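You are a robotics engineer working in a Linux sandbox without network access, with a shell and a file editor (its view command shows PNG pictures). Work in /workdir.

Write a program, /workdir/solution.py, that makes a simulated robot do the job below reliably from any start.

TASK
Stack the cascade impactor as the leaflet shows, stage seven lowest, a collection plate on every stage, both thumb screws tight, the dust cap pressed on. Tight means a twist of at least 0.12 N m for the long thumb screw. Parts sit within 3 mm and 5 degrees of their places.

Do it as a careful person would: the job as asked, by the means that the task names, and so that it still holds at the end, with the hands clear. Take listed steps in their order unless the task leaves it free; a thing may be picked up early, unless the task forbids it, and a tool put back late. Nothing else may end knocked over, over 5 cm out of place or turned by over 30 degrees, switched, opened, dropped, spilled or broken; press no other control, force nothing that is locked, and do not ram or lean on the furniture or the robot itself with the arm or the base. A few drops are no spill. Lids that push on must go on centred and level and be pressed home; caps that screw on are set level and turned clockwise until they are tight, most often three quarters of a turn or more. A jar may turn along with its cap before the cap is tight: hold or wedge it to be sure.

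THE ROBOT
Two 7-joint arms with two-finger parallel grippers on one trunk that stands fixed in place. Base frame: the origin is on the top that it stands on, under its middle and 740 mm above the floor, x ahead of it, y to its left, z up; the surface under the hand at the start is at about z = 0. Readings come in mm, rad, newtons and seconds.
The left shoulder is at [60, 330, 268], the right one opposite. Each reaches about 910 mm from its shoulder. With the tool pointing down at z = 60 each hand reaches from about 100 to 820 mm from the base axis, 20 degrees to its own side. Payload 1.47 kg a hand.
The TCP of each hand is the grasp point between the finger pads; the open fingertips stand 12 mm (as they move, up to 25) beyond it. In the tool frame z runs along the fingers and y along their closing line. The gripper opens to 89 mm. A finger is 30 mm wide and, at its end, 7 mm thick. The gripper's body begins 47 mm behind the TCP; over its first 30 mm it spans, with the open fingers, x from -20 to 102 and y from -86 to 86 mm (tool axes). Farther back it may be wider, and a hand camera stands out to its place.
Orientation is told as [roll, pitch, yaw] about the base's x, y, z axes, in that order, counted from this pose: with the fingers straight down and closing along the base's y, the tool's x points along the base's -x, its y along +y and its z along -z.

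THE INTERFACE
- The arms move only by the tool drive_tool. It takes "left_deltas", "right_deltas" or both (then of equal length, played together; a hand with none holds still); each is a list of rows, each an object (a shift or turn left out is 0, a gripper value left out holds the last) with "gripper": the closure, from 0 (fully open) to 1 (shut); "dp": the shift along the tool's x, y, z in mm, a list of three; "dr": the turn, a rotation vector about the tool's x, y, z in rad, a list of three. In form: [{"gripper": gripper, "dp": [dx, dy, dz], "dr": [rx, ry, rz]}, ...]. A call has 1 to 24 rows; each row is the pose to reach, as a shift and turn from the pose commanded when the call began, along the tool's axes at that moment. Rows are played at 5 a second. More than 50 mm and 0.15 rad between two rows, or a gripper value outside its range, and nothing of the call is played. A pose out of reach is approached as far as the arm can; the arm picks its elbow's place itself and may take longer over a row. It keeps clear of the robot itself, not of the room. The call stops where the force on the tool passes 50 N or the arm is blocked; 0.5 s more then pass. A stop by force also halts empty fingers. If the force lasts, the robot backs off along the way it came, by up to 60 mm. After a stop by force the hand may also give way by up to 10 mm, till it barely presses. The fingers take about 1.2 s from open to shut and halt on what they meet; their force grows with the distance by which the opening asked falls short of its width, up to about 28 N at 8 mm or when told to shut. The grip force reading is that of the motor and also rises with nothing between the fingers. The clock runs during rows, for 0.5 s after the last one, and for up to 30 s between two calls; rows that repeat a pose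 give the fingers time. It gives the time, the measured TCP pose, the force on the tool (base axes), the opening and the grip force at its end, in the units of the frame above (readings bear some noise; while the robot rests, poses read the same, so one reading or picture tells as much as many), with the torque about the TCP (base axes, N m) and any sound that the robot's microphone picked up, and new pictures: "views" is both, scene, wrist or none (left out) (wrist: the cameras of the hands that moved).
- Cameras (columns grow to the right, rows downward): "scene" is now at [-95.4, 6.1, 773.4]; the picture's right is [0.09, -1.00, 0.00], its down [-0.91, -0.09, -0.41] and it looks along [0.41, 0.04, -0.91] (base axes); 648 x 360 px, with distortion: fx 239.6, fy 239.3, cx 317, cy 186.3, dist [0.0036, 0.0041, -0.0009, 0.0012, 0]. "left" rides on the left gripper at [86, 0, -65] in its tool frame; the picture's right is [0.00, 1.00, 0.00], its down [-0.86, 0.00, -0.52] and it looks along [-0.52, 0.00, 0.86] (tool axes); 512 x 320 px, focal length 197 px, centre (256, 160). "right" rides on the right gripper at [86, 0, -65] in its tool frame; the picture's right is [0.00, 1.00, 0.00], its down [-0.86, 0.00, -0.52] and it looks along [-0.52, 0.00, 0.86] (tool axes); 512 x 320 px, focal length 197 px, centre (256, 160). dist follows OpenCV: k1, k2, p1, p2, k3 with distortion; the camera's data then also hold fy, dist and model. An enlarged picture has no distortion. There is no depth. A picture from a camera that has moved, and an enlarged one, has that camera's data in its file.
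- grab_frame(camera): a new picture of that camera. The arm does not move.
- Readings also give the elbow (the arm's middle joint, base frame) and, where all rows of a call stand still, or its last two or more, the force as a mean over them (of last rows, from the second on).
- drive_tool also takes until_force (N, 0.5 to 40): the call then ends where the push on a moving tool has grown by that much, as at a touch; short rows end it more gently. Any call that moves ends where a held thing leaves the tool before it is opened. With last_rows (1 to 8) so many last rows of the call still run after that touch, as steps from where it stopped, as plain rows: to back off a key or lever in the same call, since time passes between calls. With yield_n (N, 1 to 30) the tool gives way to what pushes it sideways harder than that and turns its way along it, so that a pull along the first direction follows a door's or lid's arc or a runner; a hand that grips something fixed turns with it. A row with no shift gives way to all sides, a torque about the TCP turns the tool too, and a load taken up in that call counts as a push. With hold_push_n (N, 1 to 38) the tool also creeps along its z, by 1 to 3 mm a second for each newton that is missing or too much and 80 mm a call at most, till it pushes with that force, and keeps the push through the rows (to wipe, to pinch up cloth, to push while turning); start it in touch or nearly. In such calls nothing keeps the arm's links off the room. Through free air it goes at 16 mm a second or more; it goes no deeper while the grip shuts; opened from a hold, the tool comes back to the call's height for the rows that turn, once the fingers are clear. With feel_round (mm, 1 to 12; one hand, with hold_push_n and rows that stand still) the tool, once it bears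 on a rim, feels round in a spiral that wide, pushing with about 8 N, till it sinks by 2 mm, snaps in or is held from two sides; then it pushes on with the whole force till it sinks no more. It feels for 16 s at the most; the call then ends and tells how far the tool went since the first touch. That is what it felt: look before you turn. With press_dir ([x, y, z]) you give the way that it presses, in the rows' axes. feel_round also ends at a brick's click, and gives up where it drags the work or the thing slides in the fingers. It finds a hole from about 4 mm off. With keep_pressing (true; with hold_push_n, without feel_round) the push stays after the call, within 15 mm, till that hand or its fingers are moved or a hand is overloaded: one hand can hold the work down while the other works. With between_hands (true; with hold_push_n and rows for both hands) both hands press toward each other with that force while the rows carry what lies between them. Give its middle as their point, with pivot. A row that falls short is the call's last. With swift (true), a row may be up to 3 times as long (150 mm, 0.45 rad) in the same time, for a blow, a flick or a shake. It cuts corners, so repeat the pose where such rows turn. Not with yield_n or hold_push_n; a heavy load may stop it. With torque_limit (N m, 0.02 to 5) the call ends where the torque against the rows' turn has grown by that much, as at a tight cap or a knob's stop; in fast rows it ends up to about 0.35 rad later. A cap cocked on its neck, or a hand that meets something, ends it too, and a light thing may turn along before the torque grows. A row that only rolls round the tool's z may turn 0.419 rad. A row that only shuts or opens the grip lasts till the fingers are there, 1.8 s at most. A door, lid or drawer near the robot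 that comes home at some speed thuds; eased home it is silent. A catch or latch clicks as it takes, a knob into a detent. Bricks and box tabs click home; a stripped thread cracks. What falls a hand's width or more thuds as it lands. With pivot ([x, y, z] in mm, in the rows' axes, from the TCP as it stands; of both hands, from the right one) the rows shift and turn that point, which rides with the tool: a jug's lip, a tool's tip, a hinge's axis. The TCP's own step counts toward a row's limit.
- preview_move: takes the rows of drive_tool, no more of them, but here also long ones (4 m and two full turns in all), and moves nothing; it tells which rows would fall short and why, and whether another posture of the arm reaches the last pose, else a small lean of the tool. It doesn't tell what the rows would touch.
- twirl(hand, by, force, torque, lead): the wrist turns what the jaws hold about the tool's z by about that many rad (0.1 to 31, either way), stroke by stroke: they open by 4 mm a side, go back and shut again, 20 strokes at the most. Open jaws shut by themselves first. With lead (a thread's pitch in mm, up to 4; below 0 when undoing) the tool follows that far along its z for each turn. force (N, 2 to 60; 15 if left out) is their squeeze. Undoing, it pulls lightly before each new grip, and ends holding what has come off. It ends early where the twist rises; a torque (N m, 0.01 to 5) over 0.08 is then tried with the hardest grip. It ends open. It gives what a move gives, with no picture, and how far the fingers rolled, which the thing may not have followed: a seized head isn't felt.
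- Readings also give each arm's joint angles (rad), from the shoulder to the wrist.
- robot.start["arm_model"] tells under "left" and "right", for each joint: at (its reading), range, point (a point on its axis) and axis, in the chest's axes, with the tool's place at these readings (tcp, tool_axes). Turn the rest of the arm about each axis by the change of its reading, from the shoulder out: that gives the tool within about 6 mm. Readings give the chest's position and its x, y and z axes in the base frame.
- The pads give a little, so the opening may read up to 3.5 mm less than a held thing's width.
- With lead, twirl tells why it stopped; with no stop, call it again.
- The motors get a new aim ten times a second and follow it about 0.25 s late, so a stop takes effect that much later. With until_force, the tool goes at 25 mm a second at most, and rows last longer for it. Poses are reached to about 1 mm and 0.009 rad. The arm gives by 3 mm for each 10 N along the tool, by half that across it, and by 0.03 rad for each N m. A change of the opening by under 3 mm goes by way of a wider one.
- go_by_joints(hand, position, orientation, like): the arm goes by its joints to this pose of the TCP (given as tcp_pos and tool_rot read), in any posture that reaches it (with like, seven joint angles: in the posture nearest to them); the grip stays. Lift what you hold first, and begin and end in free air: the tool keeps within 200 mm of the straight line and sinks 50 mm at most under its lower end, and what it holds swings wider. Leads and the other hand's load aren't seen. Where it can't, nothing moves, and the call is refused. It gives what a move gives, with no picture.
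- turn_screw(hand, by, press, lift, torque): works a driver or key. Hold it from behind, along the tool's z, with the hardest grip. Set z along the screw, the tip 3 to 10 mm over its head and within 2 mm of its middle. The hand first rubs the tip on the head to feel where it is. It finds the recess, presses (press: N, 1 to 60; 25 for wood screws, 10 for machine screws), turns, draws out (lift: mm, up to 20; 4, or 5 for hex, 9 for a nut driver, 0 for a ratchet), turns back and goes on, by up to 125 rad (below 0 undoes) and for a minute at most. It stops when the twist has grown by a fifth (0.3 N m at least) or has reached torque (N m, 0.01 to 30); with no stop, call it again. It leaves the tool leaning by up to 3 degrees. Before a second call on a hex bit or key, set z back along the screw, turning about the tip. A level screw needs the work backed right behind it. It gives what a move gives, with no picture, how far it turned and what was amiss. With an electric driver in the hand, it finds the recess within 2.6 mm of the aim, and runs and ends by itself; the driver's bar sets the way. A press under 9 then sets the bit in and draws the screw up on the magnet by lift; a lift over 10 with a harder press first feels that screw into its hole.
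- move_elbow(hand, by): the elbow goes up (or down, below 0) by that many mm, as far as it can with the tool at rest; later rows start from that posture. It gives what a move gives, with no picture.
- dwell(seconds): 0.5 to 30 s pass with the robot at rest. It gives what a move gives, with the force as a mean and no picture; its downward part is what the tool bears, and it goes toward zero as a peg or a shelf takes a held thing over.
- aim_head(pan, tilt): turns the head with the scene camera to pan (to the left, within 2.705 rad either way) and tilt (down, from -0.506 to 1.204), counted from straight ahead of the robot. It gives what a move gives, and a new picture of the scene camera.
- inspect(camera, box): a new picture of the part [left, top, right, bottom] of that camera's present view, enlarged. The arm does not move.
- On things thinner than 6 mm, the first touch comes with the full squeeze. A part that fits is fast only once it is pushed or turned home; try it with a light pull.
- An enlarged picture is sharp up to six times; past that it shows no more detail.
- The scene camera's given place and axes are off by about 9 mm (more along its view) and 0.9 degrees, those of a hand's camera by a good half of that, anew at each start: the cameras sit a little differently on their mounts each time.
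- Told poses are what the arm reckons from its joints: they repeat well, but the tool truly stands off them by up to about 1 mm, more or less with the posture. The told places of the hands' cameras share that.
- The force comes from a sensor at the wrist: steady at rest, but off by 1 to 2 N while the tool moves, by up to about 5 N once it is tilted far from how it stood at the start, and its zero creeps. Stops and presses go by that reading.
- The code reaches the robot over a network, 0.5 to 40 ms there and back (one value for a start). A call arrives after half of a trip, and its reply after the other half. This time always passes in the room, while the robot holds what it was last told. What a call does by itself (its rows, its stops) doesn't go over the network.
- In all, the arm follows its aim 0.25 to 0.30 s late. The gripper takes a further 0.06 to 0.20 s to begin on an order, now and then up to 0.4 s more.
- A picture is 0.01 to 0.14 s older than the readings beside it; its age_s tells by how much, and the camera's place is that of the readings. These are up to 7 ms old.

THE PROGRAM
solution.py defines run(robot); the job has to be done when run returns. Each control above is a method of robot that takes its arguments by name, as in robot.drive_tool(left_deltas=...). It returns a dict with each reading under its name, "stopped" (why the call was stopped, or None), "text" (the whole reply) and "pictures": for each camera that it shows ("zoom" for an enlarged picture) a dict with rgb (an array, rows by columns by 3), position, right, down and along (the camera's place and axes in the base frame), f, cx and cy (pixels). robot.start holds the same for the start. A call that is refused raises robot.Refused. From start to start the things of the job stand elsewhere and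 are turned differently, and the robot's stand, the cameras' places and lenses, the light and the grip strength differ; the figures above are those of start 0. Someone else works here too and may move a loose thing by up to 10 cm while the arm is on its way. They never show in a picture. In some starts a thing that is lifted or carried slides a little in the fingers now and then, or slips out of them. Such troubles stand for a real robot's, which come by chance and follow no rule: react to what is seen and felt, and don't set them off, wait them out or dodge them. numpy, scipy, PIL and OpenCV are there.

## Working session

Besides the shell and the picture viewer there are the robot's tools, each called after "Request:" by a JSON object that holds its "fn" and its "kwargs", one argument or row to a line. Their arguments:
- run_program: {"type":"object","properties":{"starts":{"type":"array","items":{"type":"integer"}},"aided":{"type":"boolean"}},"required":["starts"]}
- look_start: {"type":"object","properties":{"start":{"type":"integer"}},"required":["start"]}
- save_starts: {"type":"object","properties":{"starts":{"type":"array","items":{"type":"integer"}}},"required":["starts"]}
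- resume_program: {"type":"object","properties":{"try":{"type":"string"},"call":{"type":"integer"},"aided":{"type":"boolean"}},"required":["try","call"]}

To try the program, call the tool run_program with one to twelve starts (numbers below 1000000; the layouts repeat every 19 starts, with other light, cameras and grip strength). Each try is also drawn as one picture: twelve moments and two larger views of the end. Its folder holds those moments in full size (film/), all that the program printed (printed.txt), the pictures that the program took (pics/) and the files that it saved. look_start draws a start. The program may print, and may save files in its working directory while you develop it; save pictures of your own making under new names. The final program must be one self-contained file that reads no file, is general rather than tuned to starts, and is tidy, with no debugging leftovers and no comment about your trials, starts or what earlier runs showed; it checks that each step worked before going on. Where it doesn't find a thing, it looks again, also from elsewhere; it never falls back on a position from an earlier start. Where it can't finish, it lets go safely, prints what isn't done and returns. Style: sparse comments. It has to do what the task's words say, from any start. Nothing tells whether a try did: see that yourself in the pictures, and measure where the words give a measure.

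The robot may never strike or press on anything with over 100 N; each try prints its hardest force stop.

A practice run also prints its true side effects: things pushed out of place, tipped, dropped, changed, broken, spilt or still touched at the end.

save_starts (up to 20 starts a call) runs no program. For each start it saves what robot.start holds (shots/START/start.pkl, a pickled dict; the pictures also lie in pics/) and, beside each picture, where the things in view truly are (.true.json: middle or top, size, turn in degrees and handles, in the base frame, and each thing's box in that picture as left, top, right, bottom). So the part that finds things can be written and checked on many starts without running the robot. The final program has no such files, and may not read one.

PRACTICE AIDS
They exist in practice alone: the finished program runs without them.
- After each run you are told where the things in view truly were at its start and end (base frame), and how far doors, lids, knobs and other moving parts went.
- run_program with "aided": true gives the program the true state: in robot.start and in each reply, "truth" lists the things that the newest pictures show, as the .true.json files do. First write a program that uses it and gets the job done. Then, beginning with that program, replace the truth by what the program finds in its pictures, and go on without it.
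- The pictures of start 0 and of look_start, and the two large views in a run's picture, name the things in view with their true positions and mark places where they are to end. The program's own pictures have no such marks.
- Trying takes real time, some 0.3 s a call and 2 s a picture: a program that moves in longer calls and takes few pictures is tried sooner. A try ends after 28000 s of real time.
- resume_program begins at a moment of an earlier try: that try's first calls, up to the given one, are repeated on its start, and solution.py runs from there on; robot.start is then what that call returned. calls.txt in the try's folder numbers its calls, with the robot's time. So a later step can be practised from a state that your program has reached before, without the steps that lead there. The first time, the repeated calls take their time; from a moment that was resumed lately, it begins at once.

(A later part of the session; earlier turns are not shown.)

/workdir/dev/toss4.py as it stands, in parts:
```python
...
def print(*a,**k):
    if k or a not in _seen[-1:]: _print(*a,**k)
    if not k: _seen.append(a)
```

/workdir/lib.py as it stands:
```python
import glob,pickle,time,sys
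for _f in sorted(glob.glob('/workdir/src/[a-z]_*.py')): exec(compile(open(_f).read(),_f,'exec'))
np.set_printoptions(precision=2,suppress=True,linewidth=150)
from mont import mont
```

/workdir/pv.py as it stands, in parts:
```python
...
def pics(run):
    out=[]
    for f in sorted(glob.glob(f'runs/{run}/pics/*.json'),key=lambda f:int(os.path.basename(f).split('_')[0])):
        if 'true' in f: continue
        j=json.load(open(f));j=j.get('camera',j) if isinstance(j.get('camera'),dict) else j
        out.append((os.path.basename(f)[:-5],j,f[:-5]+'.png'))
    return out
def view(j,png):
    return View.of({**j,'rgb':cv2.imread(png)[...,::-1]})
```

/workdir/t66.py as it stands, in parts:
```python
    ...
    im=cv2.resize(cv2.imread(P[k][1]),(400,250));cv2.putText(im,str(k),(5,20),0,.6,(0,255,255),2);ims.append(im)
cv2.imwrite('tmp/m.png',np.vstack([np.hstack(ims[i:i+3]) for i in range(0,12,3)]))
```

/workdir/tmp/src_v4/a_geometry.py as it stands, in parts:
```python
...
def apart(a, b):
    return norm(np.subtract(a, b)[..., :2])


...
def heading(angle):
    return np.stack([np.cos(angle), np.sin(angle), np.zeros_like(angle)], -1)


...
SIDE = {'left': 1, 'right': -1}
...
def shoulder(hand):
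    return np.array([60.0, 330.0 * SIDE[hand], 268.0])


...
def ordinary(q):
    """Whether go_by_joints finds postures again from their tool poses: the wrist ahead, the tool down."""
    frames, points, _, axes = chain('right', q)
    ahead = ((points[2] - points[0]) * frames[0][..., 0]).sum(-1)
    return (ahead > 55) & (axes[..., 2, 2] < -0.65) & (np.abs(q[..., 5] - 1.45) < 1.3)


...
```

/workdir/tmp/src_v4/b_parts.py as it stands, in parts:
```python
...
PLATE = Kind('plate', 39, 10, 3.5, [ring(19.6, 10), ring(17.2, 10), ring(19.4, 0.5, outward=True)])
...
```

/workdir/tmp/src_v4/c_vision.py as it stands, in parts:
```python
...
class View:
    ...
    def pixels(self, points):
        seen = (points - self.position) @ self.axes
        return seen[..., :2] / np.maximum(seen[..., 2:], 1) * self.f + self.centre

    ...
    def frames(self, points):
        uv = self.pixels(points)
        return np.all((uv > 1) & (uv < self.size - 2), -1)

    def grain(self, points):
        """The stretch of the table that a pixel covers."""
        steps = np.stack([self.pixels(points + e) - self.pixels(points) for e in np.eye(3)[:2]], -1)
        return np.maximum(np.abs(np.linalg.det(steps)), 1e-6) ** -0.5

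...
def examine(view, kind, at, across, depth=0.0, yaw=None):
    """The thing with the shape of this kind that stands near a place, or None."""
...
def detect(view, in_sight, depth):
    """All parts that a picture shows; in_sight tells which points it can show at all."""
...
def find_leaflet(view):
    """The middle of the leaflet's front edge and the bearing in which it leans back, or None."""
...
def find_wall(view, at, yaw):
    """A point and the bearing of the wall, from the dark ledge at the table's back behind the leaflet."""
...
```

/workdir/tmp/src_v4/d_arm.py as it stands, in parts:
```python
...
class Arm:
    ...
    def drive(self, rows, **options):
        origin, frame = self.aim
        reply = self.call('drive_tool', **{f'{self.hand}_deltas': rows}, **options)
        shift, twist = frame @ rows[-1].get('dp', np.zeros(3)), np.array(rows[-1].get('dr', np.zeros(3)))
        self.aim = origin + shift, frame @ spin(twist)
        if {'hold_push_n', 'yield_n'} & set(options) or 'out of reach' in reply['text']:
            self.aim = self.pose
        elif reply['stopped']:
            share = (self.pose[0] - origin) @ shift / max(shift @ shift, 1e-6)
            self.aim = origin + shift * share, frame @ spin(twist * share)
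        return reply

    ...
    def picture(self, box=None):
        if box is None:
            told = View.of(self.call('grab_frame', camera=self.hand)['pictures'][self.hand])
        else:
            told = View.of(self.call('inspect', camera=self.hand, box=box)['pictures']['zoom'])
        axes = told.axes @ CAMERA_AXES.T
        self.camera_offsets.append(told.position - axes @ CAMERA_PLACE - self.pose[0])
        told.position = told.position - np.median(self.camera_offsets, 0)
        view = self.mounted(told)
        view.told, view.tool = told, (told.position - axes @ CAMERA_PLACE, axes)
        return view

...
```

```bash
cd /workdir && cat pv.py t56.py; ls runs/050_start277/film; awk '{print $4}' runs/050_start277/calls.txt | uniq -c | awk '{printf "%s:%s ", $2,$1}' | sed 's/go_by_joints/J/g;s/drive_tool/D/g;s/inspect/I/g;s/grab_frame/G/g' | cut -c1-1500
```

```text
from lib import *
import json,os
def pics(run):
    out=[]
    for f in sorted(glob.glob(f'runs/{run}/pics/*.json'),key=lambda f:int(os.path.basename(f).split('_')[0])):
        if 'true' in f: continue
        j=json.load(open(f));j=j.get('camera',j) if isinstance(j.get('camera'),dict) else j
        out.append((os.path.basename(f)[:-5],j,f[:-5]+'.png'))
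    return out
def view(j,png):
    return View.of({**j,'rgb':cv2.imread(png)[...,::-1]})
from pv import *
import sys
run=sys.argv[1];lo=int(sys.argv[2])
for name,j,png in pics(run):
    if int(name.split('_')[0])>=lo:
        v=view(j,png)
        c=v.on_plane(v.size/2.0,0)
        print(name,np.round(v.position),np.round(c[:2]),int(v.f))
00_0s.png
01_55s.png
02_113s.png
03_186s.png
04_294s.png
05_452s.png
06_625s.png
07_816s.png
08_1010s.png
09_1251s.png
10_1538s.png
11_1851s.png
J:4 aim_head:1 I:9 J:2 G:1 I:4 J:1 preview_move:1 I:1 preview_move:1 J:1 I:1 J:1 preview_move:1 I:1 preview_move:1 J:1 I:1 J:1 preview_move:1 I:1 preview_move:1 J:1 I:1 J:2 preview_move:1 I:1 preview_move:1 J:1 I:1 J:1 preview_move:1 I:1 preview_move:1 J:1 I:1 J:1 preview_move:1 I:1 preview_move:1 J:1 I:1 D:1 J:2 preview_move:1 G:1 I:1 preview_move:1 D:6 J:1 preview_move:1 G:1 I:1 J:2 G:1 I:4 J:3 G:1 I:4 J:2 aim_head:1 I:9 J:2 G:1 I:4 J:4 G:1 I:4 J:4 G:1 I:4 J:2 G:1 I:4 J:3 G:1 I:4 D:1 J:2 G:1 I:2 J:3 G:1 I:4 D:1 J:3 I:1 J:1 I:1 J:1 I:1 J:6 I:1 J:1 I:1 J:1 I:1 J:1 G:1 I:4 D:1 J:2 I:1 J:2 I:1 J:3 I:1 J:2 I:1 J:2 I:1 J:2 I:1 J:2 I:1 J:2 I:1 J:2 I:1 J:1 I:1 J:1 I:1 J:1 I:1 J:1 I:1 J:1 I:1 J:1 I:1 J:1 G:1 I:4 J:1 I:1 J:1 I:1 J:1 I:1 J:1 I:1 J:1 I:1 J:1 I:1 J:2 I:1 J:1 I:1 J:1 I:1 J:7 G:1 I:4 J:1 I:1 J:1 I:1 J:6 I:1 J:1 I:1 J:1 I:1 J:1 I:1 J:4 G:1 I:4 J:3 G:1 I:4 J:1 aim_head:1 I:9 J:6 G:1 I:4 J:7 G:1 I:4 J:5 G:1 I:4 J:2 G:1 I:4 J:1 G:1 I:4 D:1 J:1 G:1 I:2 J:6 G:1 I:4 J:1 I:1 J:1 I:1 J:1 I:1 J:1 I:1 J:1 I:1 J:1 I:1 D:1 J:2 I:1 J:2 I:1 J:2 I:1 J:1 G:1 I:4 J:1 I:1 J:2 I:1 J:2 I:1 J:1 I:1 J:1 I:1 J:1 I:1 J:1 I:1 J:1 I:1 J:1 I:1 J:1 G:1 I:4 J:1 I:1 J:2 I:1 J:4 I:1 J:4 G:1 I:4 J:9 I:1 J:1 I:1 J:7 D:4 J:3 G:1 I:2 J:4 G:1 I:4 J:1 I:1 J:1 I:1 J:1 I:1 J:1 I:1 J:1 I:1 J:1 I:1 D:1 J:2 I:1 J:2 I:1 J:2 I:1 J:1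 G:1 I:4 J:1 I:1 J:2 I:1 J:2 I:1 J:1 I:1 J:1 I:1 J:1 I:1 J:1 I:1 J:1 I:1 J:1 I:1 J:1 G:1 I:4 J:1 I:1 J:2 I:1 J:4 I:1 J:4 G:1 I:4 J:9 D:3 J:4 G:1 I:2 J:4 G:1 I:4 J:1 I:1 J:1 I:1 J:1 I:1 J:
```

```bash
cd /workdir && export OMP_NUM_THREADS=1; python3 t56.py 050_start277 0 | sed -n 26,100p
```

```text
051_zoom [514.  62. 216.] [474. 118.] 469
055_zoom [514. 190. 306.] [473. 128.] 612
058_zoom [513. 190. 216.] [474. 128.] 474
061_zoom [386. 173. 306.] [463. 122.] 657
065_zoom [386. 172. 217.] [464. 122.] 521
071_right [242. 156. 171.] [ 72. 324.] 197
072_zoom [242. 156. 171.] [134. 264.] 1173
085_right [229. 239. 251.] [179. 253.] 197
086_zoom [229. 239. 251.] [129. 264.] 1187
091_left [379.   4. 394.] [210. 175.] 197
092_zoom [379.   4. 394.] [492. 215.] 372
093_zoom [379.   4. 394.] [288. 619.] 371
094_zoom [379.   4. 395.] [ 164. -104.] 371
095_zoom [378.   4. 395.] [-235.  112.] 371
100_left [-370.  179.  395.] [-143.  258.] 197
101_zoom [-370.  179.  395.] [-225.  -15.] 372
102_zoom [-370.  178.  395.] [231.   2.] 371
103_zoom [-370.  178.  395.] [-378.  416.] 371
104_zoom [-370.  178.  395.] [-17. 688.] 371
108_scene [-100.   -0.  770.] [221. -25.] 245
109_zoom [-100.   -0.  770.] [742. 835.] 693
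110_zoom [-100.   -0.  770.] [223. 682.] 694
111_zoom [-100.   -0.  770.] [-138.  575.] 688
112_zoom [-100.   -0.  770.] [743. -27.] 696
113_zoom [-100.   -0.  770.] [223. -22.] 694
114_zoom [-100.   -0.  770.] [-138.  -19.] 689
115_zoom [-100.   -0.  770.] [ 740. -882.] 693
116_zoom [-100.   -0.  770.] [ 224. -722.] 696
117_zoom [-100.   -0.  770.] [-137. -609.] 688
121_left [362. 204. 394.] [140. 296.] 197
122_zoom [362. 204. 394.] [384. 443.] 372
123_zoom [362. 204. 394.] [ 35. 737.] 371
124_zoom [362. 204. 394.] [207.  22.] 371
125_zoom [362. 204. 394.] [-245.   63.] 371
131_left [-373.  -63.  395.] [-196.  101.] 197
132_zoom [-373.  -63.  395.] [-165. -183.] 372
133_zoom [-373.  -63.  395.] [248.  10.] 371
134_zoom [-373.  -63.  395.] [-473.  156.] 371
135_zoom [-373.  -63.  395.] [-245.  552.] 371
141_left [476. 631. 395.] [290. 787.] 197
142_zoom [476. 632. 395.] [568. 854.] 372
143_zoom [475. 632. 395.] [ 322. 1240.] 371
144_zoom [475. 633. 395.] [271. 504.] 371
145_zoom [474. 633. 395.] [-151.  679.] 371
149_right [117.  52. 394.] [334. -50.] 197
150_zoom [117.  52. 394.] [  84. -187.] 372
151_zoom [117.  52. 394.] [ 419. -494.] 371
152_zoom [117.  52. 394.] [279. 227.] 371
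153_zoom [117.  52. 394.] [727. 166.] 371
158_right [ -76. -627.  394.] [  23. -408.] 197
159_zoom [ -76. -627.  394.] [ 162. -656.] 372
160_zoom [ -76. -626.  394.] [ 466. -317.] 371
161_zoom [ -76. -626.  394.] [-253. -467.] 371
162_zoom [ -76. -626.  394.] [-198.  -17.] 371
167_left [404. 210. 248.] [258. 248.] 197
168_zoom [404. 210. 249.] [314. 237.] 934
169_zoom [404. 210. 249.] [312. 239.] 705
174_right [ 69. -69. 394.] [ 286. -173.] 197
175_zoom [ 69. -69. 394.] [  36. -309.] 372
176_zoom [ 69. -69. 394.] [ 371. -619.] 371
177_zoom [ 70. -69. 395.] [232. 105.] 371
178_zoom [ 70. -69. 395.] [681.  42.] 371
184_zoom [-152. -544.  227.] [-111. -502.] 446
186_zoom [ -52. -544.  227.] [ -94. -503.] 444
189_zoom [-152. -444.  228.] [-111. -486.] 444
197_zoom [507. 128. 226.] [466.  86.] 438
199_zoom [407. 128. 227.] [449.  86.] 442
201_zoom [507.  27. 227.] [465.  69.] 444
204_right [ 384. -120.  394.] [198.  33.] 197
205_zoom [ 384. -120.  394.] [474. 101.] 372
206_zoom [ 384. -120.  394.] [229. 484.] 371
207_zoom [ 384. -120.  394.] [ 179. -249.] 371
208_zoom [ 384. -120.  394.] [-243.  -74.] 371
212_zoom [ 32. -40. 228.] [65.  5.] 420
216_zoom [ 16.  71. 227.] [55. 30.] 407
```

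```bash
cd /workdir && sed -n 95,394p src/c_vision.py
```

```text
        """The best (place, axes, match) of an outline within the given ranges, found from coarse to fine."""
        outline = self.facing(outline, at, axes)
        pivot = np.median(outline[:, 0, 2]) * UP if pivot is None else pivot
        ranges = np.r_[np.broadcast_to(across, 2), depth, turns]
        free = np.flatnonzero(ranges)

        def poses(values):
            x = np.zeros((len(values), 6))
            x[:, free] = values
            middle = at + axes @ pivot + x[:, :2] @ axes[:, :2].T
            rays = self.position - middle
            turned = axes @ spin(x[:, 3:])
            return middle + rays * x[:, 2:3] / (rays @ axes[:, 2:]) - turned @ pivot, turned

        places, turned = poses(np.vstack([np.zeros(len(free)), np.eye(len(free)) * 1e-3]))
        uv = self.pixels(places[:, None] + outline[:, 0] @ turned.transpose(0, 2, 1))
        per_pixel = np.minimum(1e-3 / np.maximum(norm(uv[1:] - uv[0]).max(1), 1e-9), ranges[free])
        step = 1.0
        while np.prod(2 * np.round(ranges[free] / per_pixel / step) + 1) > 2500:
            step *= 1.2
        tried = grid(*[np.arange(-n, n + 1) for n in np.round(ranges[free] / per_pixel / step)]) * step
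        around = grid(*[[-1, 0, 1]] * len(free))
        around = around[np.abs(around).sum(1) <= 2]
        while True:
            scores = self.match(outline[::2] if step > 2 else outline, *poses(tried * per_pixel), int(step / 1.7))
            best = distinct(tried[np.argsort(-scores)[:300]], 1.5 * max(step, 1), 14 if step > 0.7 else 3)
            if step < 0.1:
                place, turned = poses(best[:1] * per_pixel)
                return place[0], turned[0], float(scores.max())
            step *= 0.7
            tried = (best[:, None] + around * step).reshape(-1, len(free))
            tried = np.clip(tried, -ranges[free] / per_pixel, ranges[free] / per_pixel)


# ---------------------------------------------------------------- finding things

def shade(view, at, z, radii):
    """Colours on circles round a part's axis, relative to the table's colour."""
    around = heading(np.linspace(0, 2 * np.pi, 24, endpoint=False))
    own = view.colours(np.vstack([at * [1, 1, 0] + z * UP + r * around for r in radii]))
    table = view.colours(np.vstack([at * [1, 1, 0] + z * UP + (max(radii) + r) * around for r in (18, 25, 32)]))
    return own / np.maximum(np.median(table, 0), 1)


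def colour_name(shades):
    hue, saturation, value = cv2.cvtColor(np.median(shades, 0).reshape(1, 1, 3), cv2.COLOR_RGB2HSV)[0, 0]
    if saturation > 0.33 and saturation * value > 0.2:
        return min(HUES, key=lambda name: abs(wrap(hue - HUES[name], 360)))
    return 'black' if value < 0.55 else 'grey'


def unbroken(view, outline, at, axes):
    """Whether every side of a round outline lies on edges."""
    outline = view.facing(outline, at, axes)
    sides = bearing(outline[:, 0].T) % (2 * np.pi) // (np.pi / 3)
    return min(view.match(outline[sides == k], at, axes) for k in range(6)) > 0.12


def examine(view, kind, at, across, depth=0.0, yaw=None):
    """The thing with the shape of this kind that stands near a place, or None."""
    sweep = {BASE: np.pi / 2 if yaw is None else 0.1, YOKE: 0.1}.get(kind, 0)
    if kind in (PLATE, FILTER):
        foot, _, score = view.fit(FILTER.outline, at, np.eye(3), across, depth)
        face = shade(view, foot, foot[2] + 10, (5, 10, 14, 16)).mean(1)
        kind = FILTER if score > 0.48 and face.mean() > 1.25 and face.std() < 0.07 * face.mean() else PLATE
    at, axes, score = view.fit(kind.outline, at, turn(2, yaw or 0.0), across, depth, (0, 0, sweep))
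    colour, right = None, False
    if kind is STAGE:
        colour = colour_name(shade(view, at, at[2] + 20, (19, 22, 25)))
        right = colour != 'grey' and score > 0.25
    elif kind in (PLATE, FILTER):
        right = score > 0.3 and colour_name(shade(view, at, at[2] + 10, (5, 10, 18))) == 'grey'
    elif kind is CAP:
        right = score > 0.42 and colour_name(shade(view, at, at[2] + 15, (3, 7))) == 'red'
    elif kind is SCREW:
        face = shade(view, at, at[2] + 155, (2, 5, 8)).mean(1)
        least_score, lightest, most_grain = (0.33, 1.1, 0.16) if view.close else (0.42, 0.7, 0.07)
        right = score > least_score and face.mean() < lightest and face.std() < most_grain * face.mean()
    elif kind is CONE:
        bore = shade(view, at, at[2] + 62, (1, 2.5)).mean()
        right = score > 0.27 and bore < 0.8 and colour_name(shade(view, at, at[2] + 24, (20, 24))) == 'grey'
    elif kind is BASE:
        right = score > 0.29 and view.match(POSTS, at, axes) > 0.15
    elif kind is YOKE:
        right = score > 0.35
    if right and (kind in (CONE, BASE, YOKE) or unbroken(view, kind.outline, at, axes)):
        return Thing(kind, at, bearing(axes[:, 0]), colour, score)
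    return None


def ring_peaks(field, radius):
    """Pixels round which edges form a circle of this radius, the clearest first."""
    v, u = np.mgrid[-int(radius) - 3:int(radius) + 4, -int(radius) - 3:int(radius) + 4]
    band = np.exp(-0.5 * ((np.hypot(u, v) - radius) / 0.7) ** 2)
    angle = 2 * np.arctan2(v, u)
    response = sum(cv2.filter2D(field[..., k], -1, band * wave(angle) / band.sum())
                   for k, wave in enumerate((np.cos, np.sin)))
    peaks = np.argwhere((response > 0.17) & (response == cv2.dilate(response, np.ones((13, 13)))))
    return peaks[np.argsort(-response[tuple(peaks.T)])]


def legible(view, points, zoom=1):
    steep = apart(points, view.position) < 1.45 * view.position[2]
    return view.frames(points) & (view.grain(points) < 2.1 * zoom) & steep


def bare(view, at, radius):
    """Whether the table shows no edge round a place."""
    steps = np.arange(-radius, radius + 0.1, 1.5)
    patch = grid(steps, steps, [0.0]).reshape(len(steps), len(steps), 3)
    grey = cv2.GaussianBlur(np.log(view.colours(at * [1, 1, 0] + patch) + 10), (0, 0), 1)
    contrast = np.abs(grey - cv2.GaussianBlur(grey, (0, 0), 3)).max(2)
    return np.percentile(contrast[norm(patch) < radius], 98) < 0.03


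def detect(view, in_sight, depth):
    """All parts that a picture shows; in_sight tells which points it can show at all."""
    cells = grid(np.arange(-330, 880, 30.0), np.arange(-930, 931, 30.0), [0.0])
    cells = cells[legible(view, cells)]
    if len(cells) < 4:
        return []
    pitch = float(np.clip(np.median(view.grain(cells)), 0.9, 1.4))
    xs, ys = (np.arange(cells[:, k].min() - 45, cells[:, k].max() + 45, pitch) for k in (0, 1))
    ground = grid(xs, ys, [0.0]).reshape(len(xs), len(ys), 3)
    flat = view.colours(ground)
    field = edge_field(flat) * view.frames(ground)[..., None]
    guesses = []
    for kinds, radius, z in (([STAGE, CONE], 28, 18), ([STAGE], 22, 22), ([PLATE], 19.3, 10), ([CAP], 11.5, 14),
                             ([BASE], 22, 38), ([BASE], 28, 34), ([SCREW], 11.7, 163)):
        shrink = 1 - z / view.position[2]
        if shrink < 0.3:
            continue
        tops = view.position + (ground[tuple(ring_peaks(field, radius / shrink / pitch).T)] - view.position) * shrink
        for top in tops[in_sight(tops)][:25]:
            colour = colour_name(shade(view, top, z, (0.4 * radius, 0.75 * radius)))
            suits = {STAGE: colour != 'grey', CAP: colour == 'red', SCREW: shade(view, top, z, (3, 7)).mean() < 0.7}
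            foot = top * [1, 1, 0]
            guesses += [(kind, foot + STAND_FLOOR * UP * (kind is SCREW), None) for kind in kinds
                        if suits.get(kind, colour == 'grey')]
    brightness = cv2.GaussianBlur(flat.max(2), (0, 0), 1)
    table = cv2.resize(cv2.medianBlur(brightness[::6, ::6].astype(np.uint8), 25), brightness.shape[::-1])
    for blob in cv2.findContours((brightness < 0.6 * table).astype(np.uint8), cv2.RETR_LIST, cv2.CHAIN_APPROX_NONE)[0]:
        middle, (a, b), angle = cv2.minAreaRect(ground[blob[:, 0, 1], blob[:, 0, 0], :2].astype(np.float32))
        if 135 < max(a, b) < 175 and 26 < min(a, b) < 58:
            at = view.position + (np.r_[middle, 0] - view.position) * (1 - 5.5 / view.position[2])
            if in_sight(at[None])[0]:
                guesses.append((YOKE, at * [1, 1, 0], np.radians(angle + 90 * (b > a))))
    found = []
    for kind, at, yaw in guesses:
        if not any(thing.kind is kind and apart(thing.at, at) < 8 for thing in found):
            thing = examine(view, kind, at, 6, depth, yaw)
            if thing:
                top = thing.at + (at[2] + kind.height / 2) * UP if kind is not SCREW else thing.at + kind.height * UP
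                level = view.on_plane(view.pixels(top), top[2] - thing.at[2] + at[2])
                thing.at = np.r_[level[:2], at[2]]
                found.append(thing)
    kept = []
    for thing in sorted(found, key=lambda t: -t.score * t.kind.width):
        if not any(overlap(thing, other) for other in kept):
            kept.append(thing)
    return [thing for thing in kept
            if view.frames(thing.at + thing.kind.outline[:, 0] @ turn(2, thing.yaw).T).mean() > 0.95]


@cache
def contour(kind, beside, above):
    """The edges of a turned part that show from a point beside its axis, along its x, and above its foot."""
    section = SECTIONS[kind]
    edges = [ring(r, z) for r, z in section if r]
    for (r, z), (next_r, next_z) in zip(section, section[1:]):
        grazed = r + (next_r - r) / (next_z - z) * (above - z) if next_z > z else np.inf
        if abs(grazed) < beside:
            edges += [line(r * out + z * UP, next_r * out + next_z * UP, pitch=2)
                      for out in heading(np.arccos(grazed / beside) * np.array([1, -1]))]
    edges = np.vstack(edges)
    rays = edges[:, :1] + unit([beside, 0, above] - edges[:, :1]) * np.arange(1.5, 60, 1.5)[:, None]
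    solid = cv2.fillPoly(np.zeros((640, 120), np.uint8), [(4 * section + [0, 4]).astype(np.int32)], 1)
    inside = lookup(cv2.erode(solid, None), np.stack([4 * norm(rays[..., :2]), 4 * rays[..., 2] + 4], -1))
    return edges[~inside.any(1) & (edges[:, 0, 2] > kind.waist - 50)]


def support(views, kind, waists, ups, blur):
    """How much of the edges in the views a turned part explains, for poses that lie close together."""
    feet, total = waists - kind.waist * ups, 0
    for view in views:
        eye = view.position - feet.mean(0)
        across = unit(np.cross(ups, eye))
        axes = np.stack([np.cross(across, ups), across, ups], -1)
        outline = contour(kind, *np.round(eye @ axes[0], -1)[::2])
        match = view.match(outline[::1 + int(blur)], feet, axes, int(blur * view.f / norm(eye)))
        total += np.sqrt(np.maximum(match, 0) * np.sqrt(len(outline) / (5 * kind.width)))
    return (total / len(views)) ** 2 * (1 + 0.07 * ups[:, 2])


def tumbled(views, kind, at, others):
    """The best (support, waist, axis) of a turned part that lies anyhow near a place, but not at the other waists."""
    def best(waists, ups, blur):
        scores = support(views, kind, waists, ups, blur) * np.all(norm(waists[:, None] - others) > 12, 1)
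        scores /= 1 + (apart(waists, at) / 80) ** 2
        return np.c_[scores, waists, ups + 0 * waists][scores.argmax()]

    step = 0.1 if kind is SCREW else np.pi / 11
    tilts = [1.3, 1.5, 1.7] if kind is SCREW else np.arange(7 if kind is FILTER else 12) * step
    attitudes = [np.sin(tilt) * heading(way) + np.cos(tilt) * UP for tilt in tilts
                 for way in np.linspace(0, 2 * np.pi, int(2 * np.pi * np.sin(tilt) / step) + 1, endpoint=False)]
    places = at * [1, 1, 0] + grid(*[np.arange(-36, 37, 3.0)] * 2, [0, 10, 21])
    guesses = np.array([best(places + waist_height(kind, up) * UP, up[None], 1.6) for up in attitudes])
    poses = distinct(guesses[np.argsort(-guesses[:, 0])] * [1, 1, 1, 1, 30, 30, 30], 13, 20)
    chance = np.random.default_rng(0)
    for pose, spread in product(poses, 2.5 * 0.8 ** np.arange(12)):
        shifts, turns = np.insert(chance.normal(0, spread, (2, 120, 3)), 0, 0, 1)
        pose[:] = best(pose[1:4] + shifts, unit(unit(pose[4:]) + 2 * turns / min(kind.size, 80)), spread / 2)
    DEBUG('poses', *[(round(p[0], 2), int(np.degrees(np.arccos(p[6])))) for p in poses[np.argsort(-poses[:, 0])[:8]]])
    pose = poses[poses[:, 0].argmax()]
    return pose[0], pose[1:4], pose[4:]


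def hollow(views, at):
    """Whether the cap shows its dark inside."""
    inside, rim = (np.mean([shade(view, at, CAP.height, radii) for view in views]) for radii in ((4, 7), (10.3,)))
    return inside < 0.8 * rim


def has_colour(view, at, thing):
    colour = thing.colour or {CAP: 'red', SCREW: 'black'}.get(thing.kind, 'grey')
    return colour_name(shade(view, at, at[2], (2, 4, 12))[:48]) == colour


def strays(view, thing, near, in_the_open):
    """Where something of a fallen part's size and colour lies on the open table, the likeliest place first."""
    uv = grid(*[np.arange(0, n, 4) + 1.5 for n in view.size])
    ground, spots = view.on_plane(uv, 0), view.on_plane(uv, thing.kind.width / 3)
    shown = legible(view, ground)
    shown[shown] = in_the_open(ground[shown])
    mask = cv2.resize(shown.reshape(view.size // 4).T.astype(np.float32), tuple(view.size.tolist()))
    strong = view.edges(1) * (mask * (norm(view.edges(1)) > 0.45))[..., None]
    # unlike a shadow or the table's rim, a part has edges that run in all directions
    spread = thing.kind.width / 3 * view.f / view.position[2]
    clutter = cv2.GaussianBlur(norm(strong), (0, 0), spread) - norm(cv2.GaussianBlur(strong, (0, 0), spread))
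    clutter = clutter[2::4, 2::4].T.ravel() * shown * spread
    likely = np.argsort(-clutter / (apart(spots, near) + 200))[:1000]
    spots = spots[likely[clutter[likely] > 0.25]]
    return distinct(spots[[has_colour(view, at, thing) for at in spots]], 45, 3)


LEAFLET_HALF_WIDTH, LEAFLET_RUN, LEAFLET_HEIGHT, LEAFLET_FOOT = 210.0, 140.0, 264.0, 190.0
TABLE_DEPTH, WALL_MARGIN = 880.0, 10.0


def find_leaflet(view):
    """The middle of the leaflet's front edge and the bearing in which it leans back, or None."""
    def sheet(across, up):
        return np.stack(np.broadcast_arrays(up * LEAFLET_RUN, across * LEAFLET_HALF_WIDTH, up * LEAFLET_HEIGHT), -1)

    grey = np.log(view.rgb.mean(2) + 10)
    ink = np.minimum(cv2.morphologyEx(grey, cv2.MORPH_BLACKHAT, np.ones((7, 7))), 0.3)
    ink = cv2.GaussianBlur(ink, (0, 0), 3)
    inside = sheet(*grid(np.linspace(-0.85, 0.85, 7), np.linspace(0.1, 0.8, 5)).T)
    beside = sheet(*np.vstack([grid([-1.2, 1.2], [0.1, 0.4, 0.8]), grid([-0.7, 0, 0.7], [-0.1, 1.15])]).T)
    places = grid(np.arange(150, 800, 15.0), np.arange(-550, 550, 15.0), [0.0])
    corners = sheet(np.array([-1, 1, 1, -1, -1]), np.array([0, 0, 1, 1, 0]))
    outline = np.vstack([line(a, b, (-1, 0, 0.5), 8) for a, b in zip(corners, corners[1:])])
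    fits = []
    for yaw in np.arange(-1.4, 1.41, 0.1):
        on, off = (lookup(ink, view.pixels(places[:, None] + points @ turn(2, yaw).T)) for points in (inside, beside))
        printed = np.sqrt(on).mean(1) - 0.5 * np.sqrt(off).mean(1)
        fits.append(view.fit(outline, places[printed.argmax()], turn(2, yaw), 70, 0, (0, 0, 0.08)))

    def merit(fit):
        paper, table = (lookup(grey, view.pixels(fit[0] + sheet(*np.vstack([
            grid(np.linspace(-1, 1, 20), [-out]), grid([-1 - out, 1 + out], np.linspace(0, 0.5, 8))]).T) @ fit[1].T))
            for out in (-0.02, 0.04))
        return fit[2] + np.clip(paper - table, 0, 0.25).mean()

    fits = sorted(fits, key=merit)[-8:]
    at, axes, score = max(fits + [view.fit(outline, *fit[:2], 25, 30, (0, 0, 0.12)) for fit in fits], key=merit)
    return (view.on_plane(view.pixels(at), 0), bearing(axes[:, 0])) if score > 0.22 else None


def leaflet_blocks(at, yaw, margin=8.0):
    fronts = np.arange(8) / 8 * LEAFLET_RUN
    return [block(at + (front + LEAFLET_FOOT) / 2 * heading(yaw), (k + 1) / 8 * LEAFLET_HEIGHT, margin,
                  ((LEAFLET_FOOT - front) / 2, LEAFLET_HALF_WIDTH + 10), yaw) for k, front in enumerate(fronts)]


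def find_wall(view, at, yaw):
    """A point and the bearing of the wall, from the dark ledge at the table's back behind the leaflet."""
    grey = np.log(view.rgb.mean(2) + 10)
    along = np.r_[-700:-250:15, 250:700:15][:, None]
    best = []
    for angle in yaw + np.arange(-0.22, 0.221, 0.015):
        for distance in np.arange(200, 400, 5.0):
            ledge = at + distance * heading(angle) + along * heading(angle + np.pi / 2)
            front, dark, back = (lookup(grey, view.pixels(ledge + d * heading(angle)), cv2.BORDER_REPLICATE)
                                 for d in (-25, 0, 55))
            best.append((np.clip(np.minimum(front, back) - dark, 0, 0.3).mean(), distance, angle))
    score, distance, angle = max(best)
    if score < 0.04:
        distance, angle = 220, yaw
    return at + (distance - WALL_MARGIN) * heading(angle), angle
```

```bash
cd /workdir && export OMP_NUM_THREADS=1; cat mont.py; cat > t71.py <<'E'
from pv import *
P={n:(j,p) for n,j,p in pics('050_start277')}
F=np.array([134,323,5.])
ims=[]
for n,(j,p) in P.items():
    k=int(n.split('_')[0])
    if k<71 or k>330: continue
    v=view(j,p)
    if v.frames(F[None])[0] and (v.f>300 or k<90):
        uv=v.pixels(F);r=int(90/v.grain(F[None])[0])
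        im=cv2.imread(p);c=cv2.getRectSubPix(im,(2*r,2*r),tuple(map(float,uv)))
        c=cv2.resize(c,(300,300),interpolation=cv2.INTER_CUBIC);cv2.putText(c,n,(3,14),0,.5,(0,255,255))
        e=examine(v,PLATE,F*[1,1,0],6,5)
        print(n,np.round(v.position),e and (e.name,e.at,round(e.score,2)),[(t.name,t.at) for t in detect(v,lambda p:np.ones(len(p),bool),5) if apart(t.at,F)<70])
        ims.append(c)
ims=ims[:16]
while len(ims)%4: ims.append(0*ims[0])
cv2.imwrite('tmp/m.png',np.vstack([np.hstack(ims[i:i+4]) for i in range(0,len(ims),4)]))
E
python3 t71.py
```

```text
import sys,cv2,numpy as np
def mont(out,files,cols=2,scale=1.0,label=True):
    ims=[cv2.imread(f) if isinstance(f,str) else f for f in files]
    ims=[cv2.resize(i,None,fx=scale,fy=scale,interpolation=cv2.INTER_CUBIC if scale>1 else cv2.INTER_AREA) for i in ims]
    h=max(i.shape[0] for i in ims); w=max(i.shape[1] for i in ims)
    rows=(len(ims)+cols-1)//cols
    M=np.zeros((rows*h,cols*w,3),np.uint8)
    for k,i in enumerate(ims):
        if label and isinstance(files[k],str): cv2.putText(i,files[k].split('/')[-1][:-4],(3,14),0,.45,(0,255,255),1)
        M[k//cols*h:k//cols*h+i.shape[0],k%cols*w:k%cols*w+i.shape[1]]=i
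    cv2.imwrite(out,M)
if __name__=='__main__':
    mont(sys.argv[1],sys.argv[4:],int(sys.argv[2]),float(sys.argv[3]))
071_right [242. 156. 171.] None [('filter', array([134.36, 262.96,   0.  ]))]
085_right [229. 239. 251.] None []
093_zoom [379.   4. 394.] ('plate', array([136.59, 322.32,   5.  ]), 0.36) []
102_zoom [-370.  178.  395.] None []
104_zoom [-370.  178.  395.] None []
110_zoom [-100.   -0.  770.] None []
113_zoom [-100.   -0.  770.] None []
122_zoom [362. 204. 394.] None []
123_zoom [362. 204. 394.] None []
124_zoom [362. 204. 394.] None []
125_zoom [362. 204. 394.] None []
133_zoom [-373.  -63.  395.] None []
144_zoom [475. 633. 395.] None []
162_zoom [ -76. -626.  394.] None []
206_zoom [ 384. -120.  394.] None []
257_zoom [494. 607. 395.] None []
292_zoom [-370.  179.  395.] None []
294_zoom [-369.  179.  395.] None []
321_zoom [440. 398. 395.] ('plate', array([135.41, 321.45,   4.59]), 0.33) [('plate', array([131.87, 320.57,   0.  ]))]
```

View /workdir/tmp/m.png

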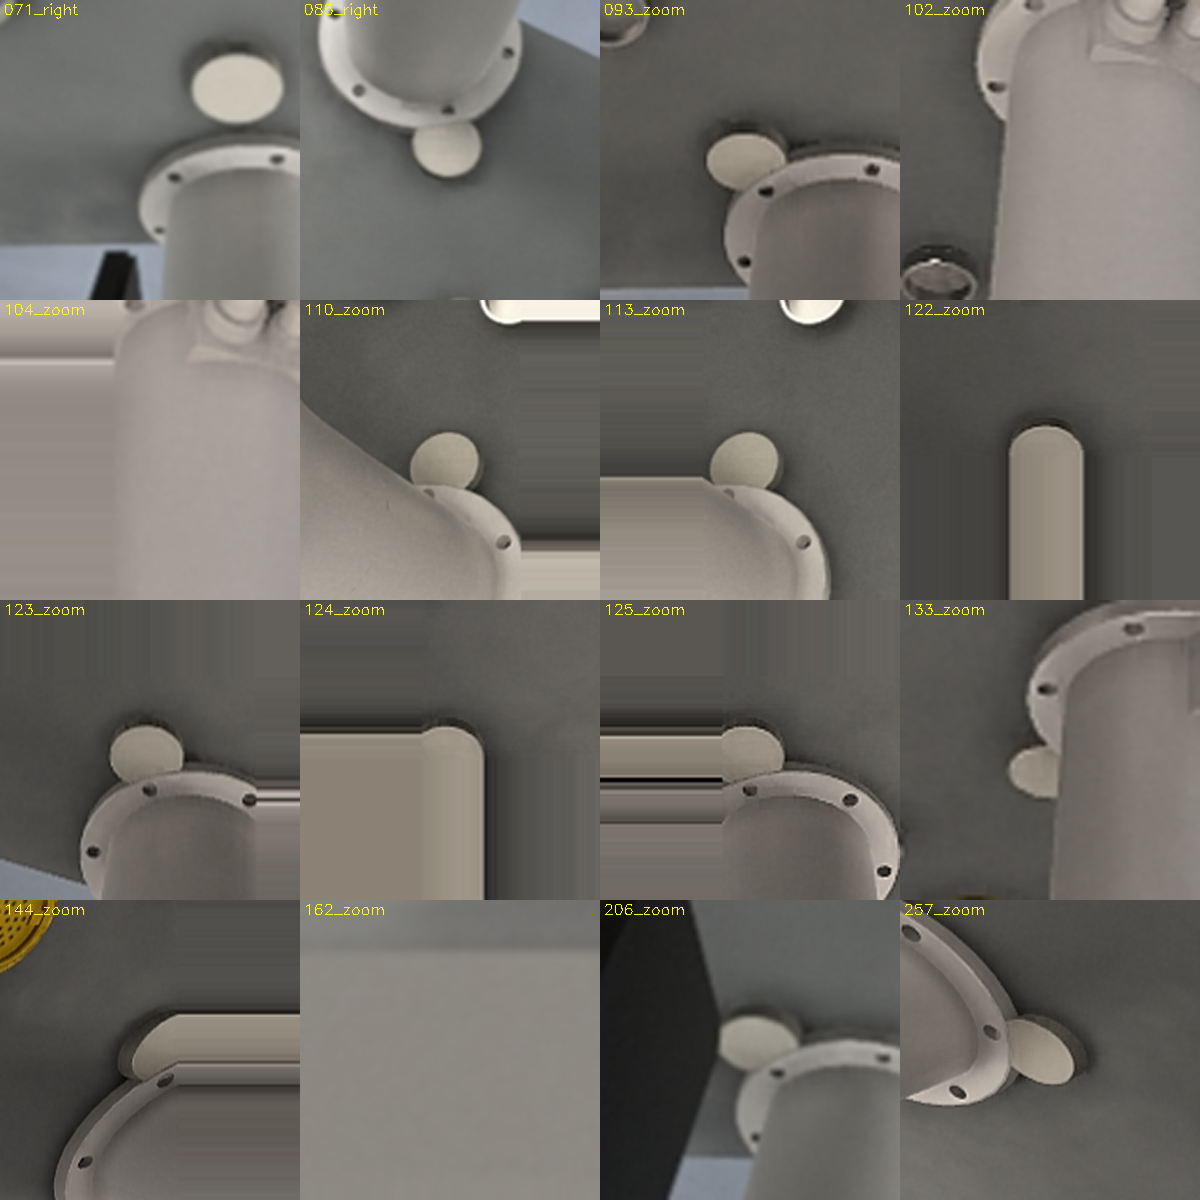

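```bash
cd /workdir && export OMP_NUM_THREADS=1; cat sim2.py | head -70; cat > t72.py <<'E'
from pv import *
P={n:(j,p) for n,j,p in pics('050_start277')}
v=view(*P['108_scene'])
l=find_leaflet(v);w=find_wall(v,*l);print(l,w)
im=cv2.imread(P['108_scene'][1]);im=cv2.resize(im,None,fx=2,fy=2,interpolation=cv2.INTER_CUBIC)
wall,f=w;n=heading(f);s=heading(f+np.pi/2)
for S in range(-1000,1,100):
    pts=np.array([S*s+d*n+[0,0,-740] for d in np.linspace(-900,wall@n,20)])
    uv=(v.pixels(pts)*2).astype(int)
    for u in uv: cv2.circle(im,tuple(map(int,u)),1,(0,0,255),-1)
    cv2.putText(im,str(S),tuple(map(int,uv[-1])),0,.4,(0,0,255))
print('cols',[(shoulder(h)@s,(wall-shoulder(h))@n) for h in SIDE],'leaflet s',l[0]@s)
cv2.imwrite('tmp/m.png',im)
E
python3 t72.py
```

```text
"""Kinematic stand-in for the robot with perfect perception: checks flow and planning."""
import lib,traceback
from chk import *
from multiprocessing import Pool
M=pickle.load(open('tmp/maps.pkl','rb'))
KINDS={k.name:k for k in (BASE,STAGE,PLATE,FILTER,CONE,YOKE,SCREW,CAP)}
OUT=[];VERB='-v' in sys.argv
def dbg(*a):
    if VERB and a[0] not in('load','locate','grip','tip','yoke','hole',None): print('  ',*a)
    if a[0]=='seen' and (float(a[5][5:])>1.2): OUT.append('g%s'%a[5][5:-1])
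    if a[0]=='over': OUT.append(a[1][0]+('(%.2f)'%a[2] if abs(a[2])>.05 else '')+(a[3][5:-1] if float(a[3][5:])>1.2 else ''))
    if a[0]=='route' and a[1]>60: OUT.append('R%d/%d/%d'%a[2:])
    if a[0]=='aside': OUT.append('relay')
    if a[0] in('FAILED WAY','TROUBLE','make way','ease'): OUT.append('<%s %s %s>'%(a[0],a[1],str(a[2])[:40] if a[0] in('TROUBLE','ease') else ''))
    if a[0]=='roll range' and a[1][1]-a[1][0]<5.5: OUT.append('roll%.1f'%(a[1][1]-a[1][0]))
lib.DEBUG=dbg;lib._state=lambda j:None;lib.print=lambda *a:None
def picture(self,box=None):
    v=self.camera(*self.pose);v.told=v;v.tool=self.pose;self.robot.pics+=1;return v
Arm.picture=picture
View.fit=lambda s,o,at,axes,*a,**k:(np.array(at,float),axes,.6)
Bench.scan=lambda *a:None
Bench.mosaic=lambda s,v,*a:v
Job.review_stack=lambda *a:None
_b=Blocked.__init__
def bi(s,m): _b(s,m);VERB and print('    blocked:',m)
Blocked.__init__=bi
def ex(view,kind,at,across,depth=0,yaw=None):
    t=[t for t in J[0].things+J[0].stack if t.kind is kind and norm(t.at-at)<across]
    return Thing(kind,t[0].at,t[0].yaw,t[0].colour,.6) if t else None
lib.examine=ex;J=[None]
class Robot:
    class Refused(Exception): pass
    def __init__(s,start):
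        s.start=start;s.q={h:np.array(start[h+'_joint angles']) for h in SIDE};s.w={h:89. for h in SIDE};s.calls=s.pics=0;s.tw=0
    def out(s,stopped=None,text=''):
        s.calls+=1;r=dict(stopped=stopped,text=text)
        for h,q in s.q.items():
            p,ax=tool_pose(h,q);r.update({h+'_joint angles':q,h+'_tcp_pos':p,h+'_tool_rot':Rotation.from_matrix(ax@DOWN).as_euler('xyz'),h+'_grip_width':s.w[h],h+'_force':[0,0,20],h+'_finger_force':28})
        return r
    def arm(s,h): return J[0].arms[h=='right']
    def meets(s,h,q):
        a=s.arm(h);c,r=arm_spheres(h,q,hand_spheres(s.w[h]));o=J[0].body(J[0].other(a))
        g=(sphere_gap(c[:,COLUMN:],r[COLUMN:],MAST[:,:3],MAST[:,3]).min()-12,sphere_gap(c[:,COLUMN:],r[COLUMN:],o[:,:3],o[:,3]).min()-20,sphere_gap(c[:,OUTER_LINKS:],r[OUTER_LINKS:],c[:,:INNER_LINKS],r[:INNER_LINKS]).min()-20)
        if VERB and min(g)<0: print('meets',g)
        return min(g)<0
    def touch(s,h,q,what):
        j=J[0];c,r=arm_spheres(h,q,hand_spheres(s.w[h]));p=tool_pose(h,np.atleast_2d(q))[0]
        near=[t for t in j.things+j.stack if what=='d' and apart(t.at,p[-1])<22 and t.kind is not BASE]
        b=MAST_FOOT+ARM_FEET+j.fixtures+j.screw_stand+[b for t in j.things+j.stack if t not in near for b in t.blocks()]
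        g=(block_distance(c[:,COLUMN:],b)-r[COLUMN:]).min()
        s.wall=min(getattr(s,"wall",999),(block_distance(c[:,COLUMN:],j.fixtures[-1:])-r[COLUMN:]).min()) if j.fixtures else 999
        if g<-.5 and (j.stack or what=='j' or not j.named('base') or apart(j.base.at,p[-1])>60): OUT.append('<TOUCH %s %.0f>'%(what,g))
    def go_by_joints(s,hand,position,orientation,like):
        qq=np.linspace(s.q[hand],like,30)
        if J[0].things and (s.meets(hand,qq[3:]) or not ordinary(qq[-1])): raise s.Refused('no way')
        s.touch(hand,qq,'j');s.q[hand]=np.array(like);return s.out()
    def play(s,k,real):
        h='left' if 'left_deltas' in k else 'right';a=s.arm(h);p,ax=a.aim;q=s.q[h];rows=k[h+'_deltas'];j=J[0];stop=None
        if k.get('until_force') and real:
            step=norm(np.array(rows[0]['dp']));tot=norm(np.array(rows[-1]['dp']));f=sys._getframe()
            while f.f_code.co_name not in('lower','insert_screw','touch_top','attempt','one'): f=f.f_back
            n=f.f_code.co_name
            if step<=1.01 and (ax@rows[0]['dp'])[2]<-.3 and n!='attempt':
                left={'lower':lambda:a.height_over(f.f_locals['goal']),'insert_screw':lambda:a.height_over(70.7*UP),'touch_top':lambda:p[2]-f.f_locals['tcp'][2]}[n]()
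                if left<tot: rows=[{'dp':np.array(rows[-1]['dp'])*left/tot,'dr':[0,0,0]}];stop='touch'
        if len(rows)>6 and all('dp' in r and norm(np.array(r['dr']))<1e-3 for r in rows): rows=rows[::-4][::-1]
        for r in rows:
            if 'gripper' in r:
                w=89*(1-r['gripper']);t=[t for t in j.things+j.stack+[Thing(POST,j.post(x)) for b in j.named('base') for x in (1,-1)] if t.kind is not BASE and norm(grasp_pose(t.kind,t.at,ax)-p)<4]
                s.w[h]=max(w,t[0].kind.width) if t else w
(array([488.78, -11.76,   0.  ]), np.float64(-0.9125122263102263)) (array([ 644.99, -159.49,    0.  ]), np.float64(-0.7575122263102266))
cols [(np.float64(280.98768860915084), np.float64(761.3571229409597)), (np.float64(-198.53375815220983), np.float64(307.86050542778406))] leaflet s 327.3046218383409
```

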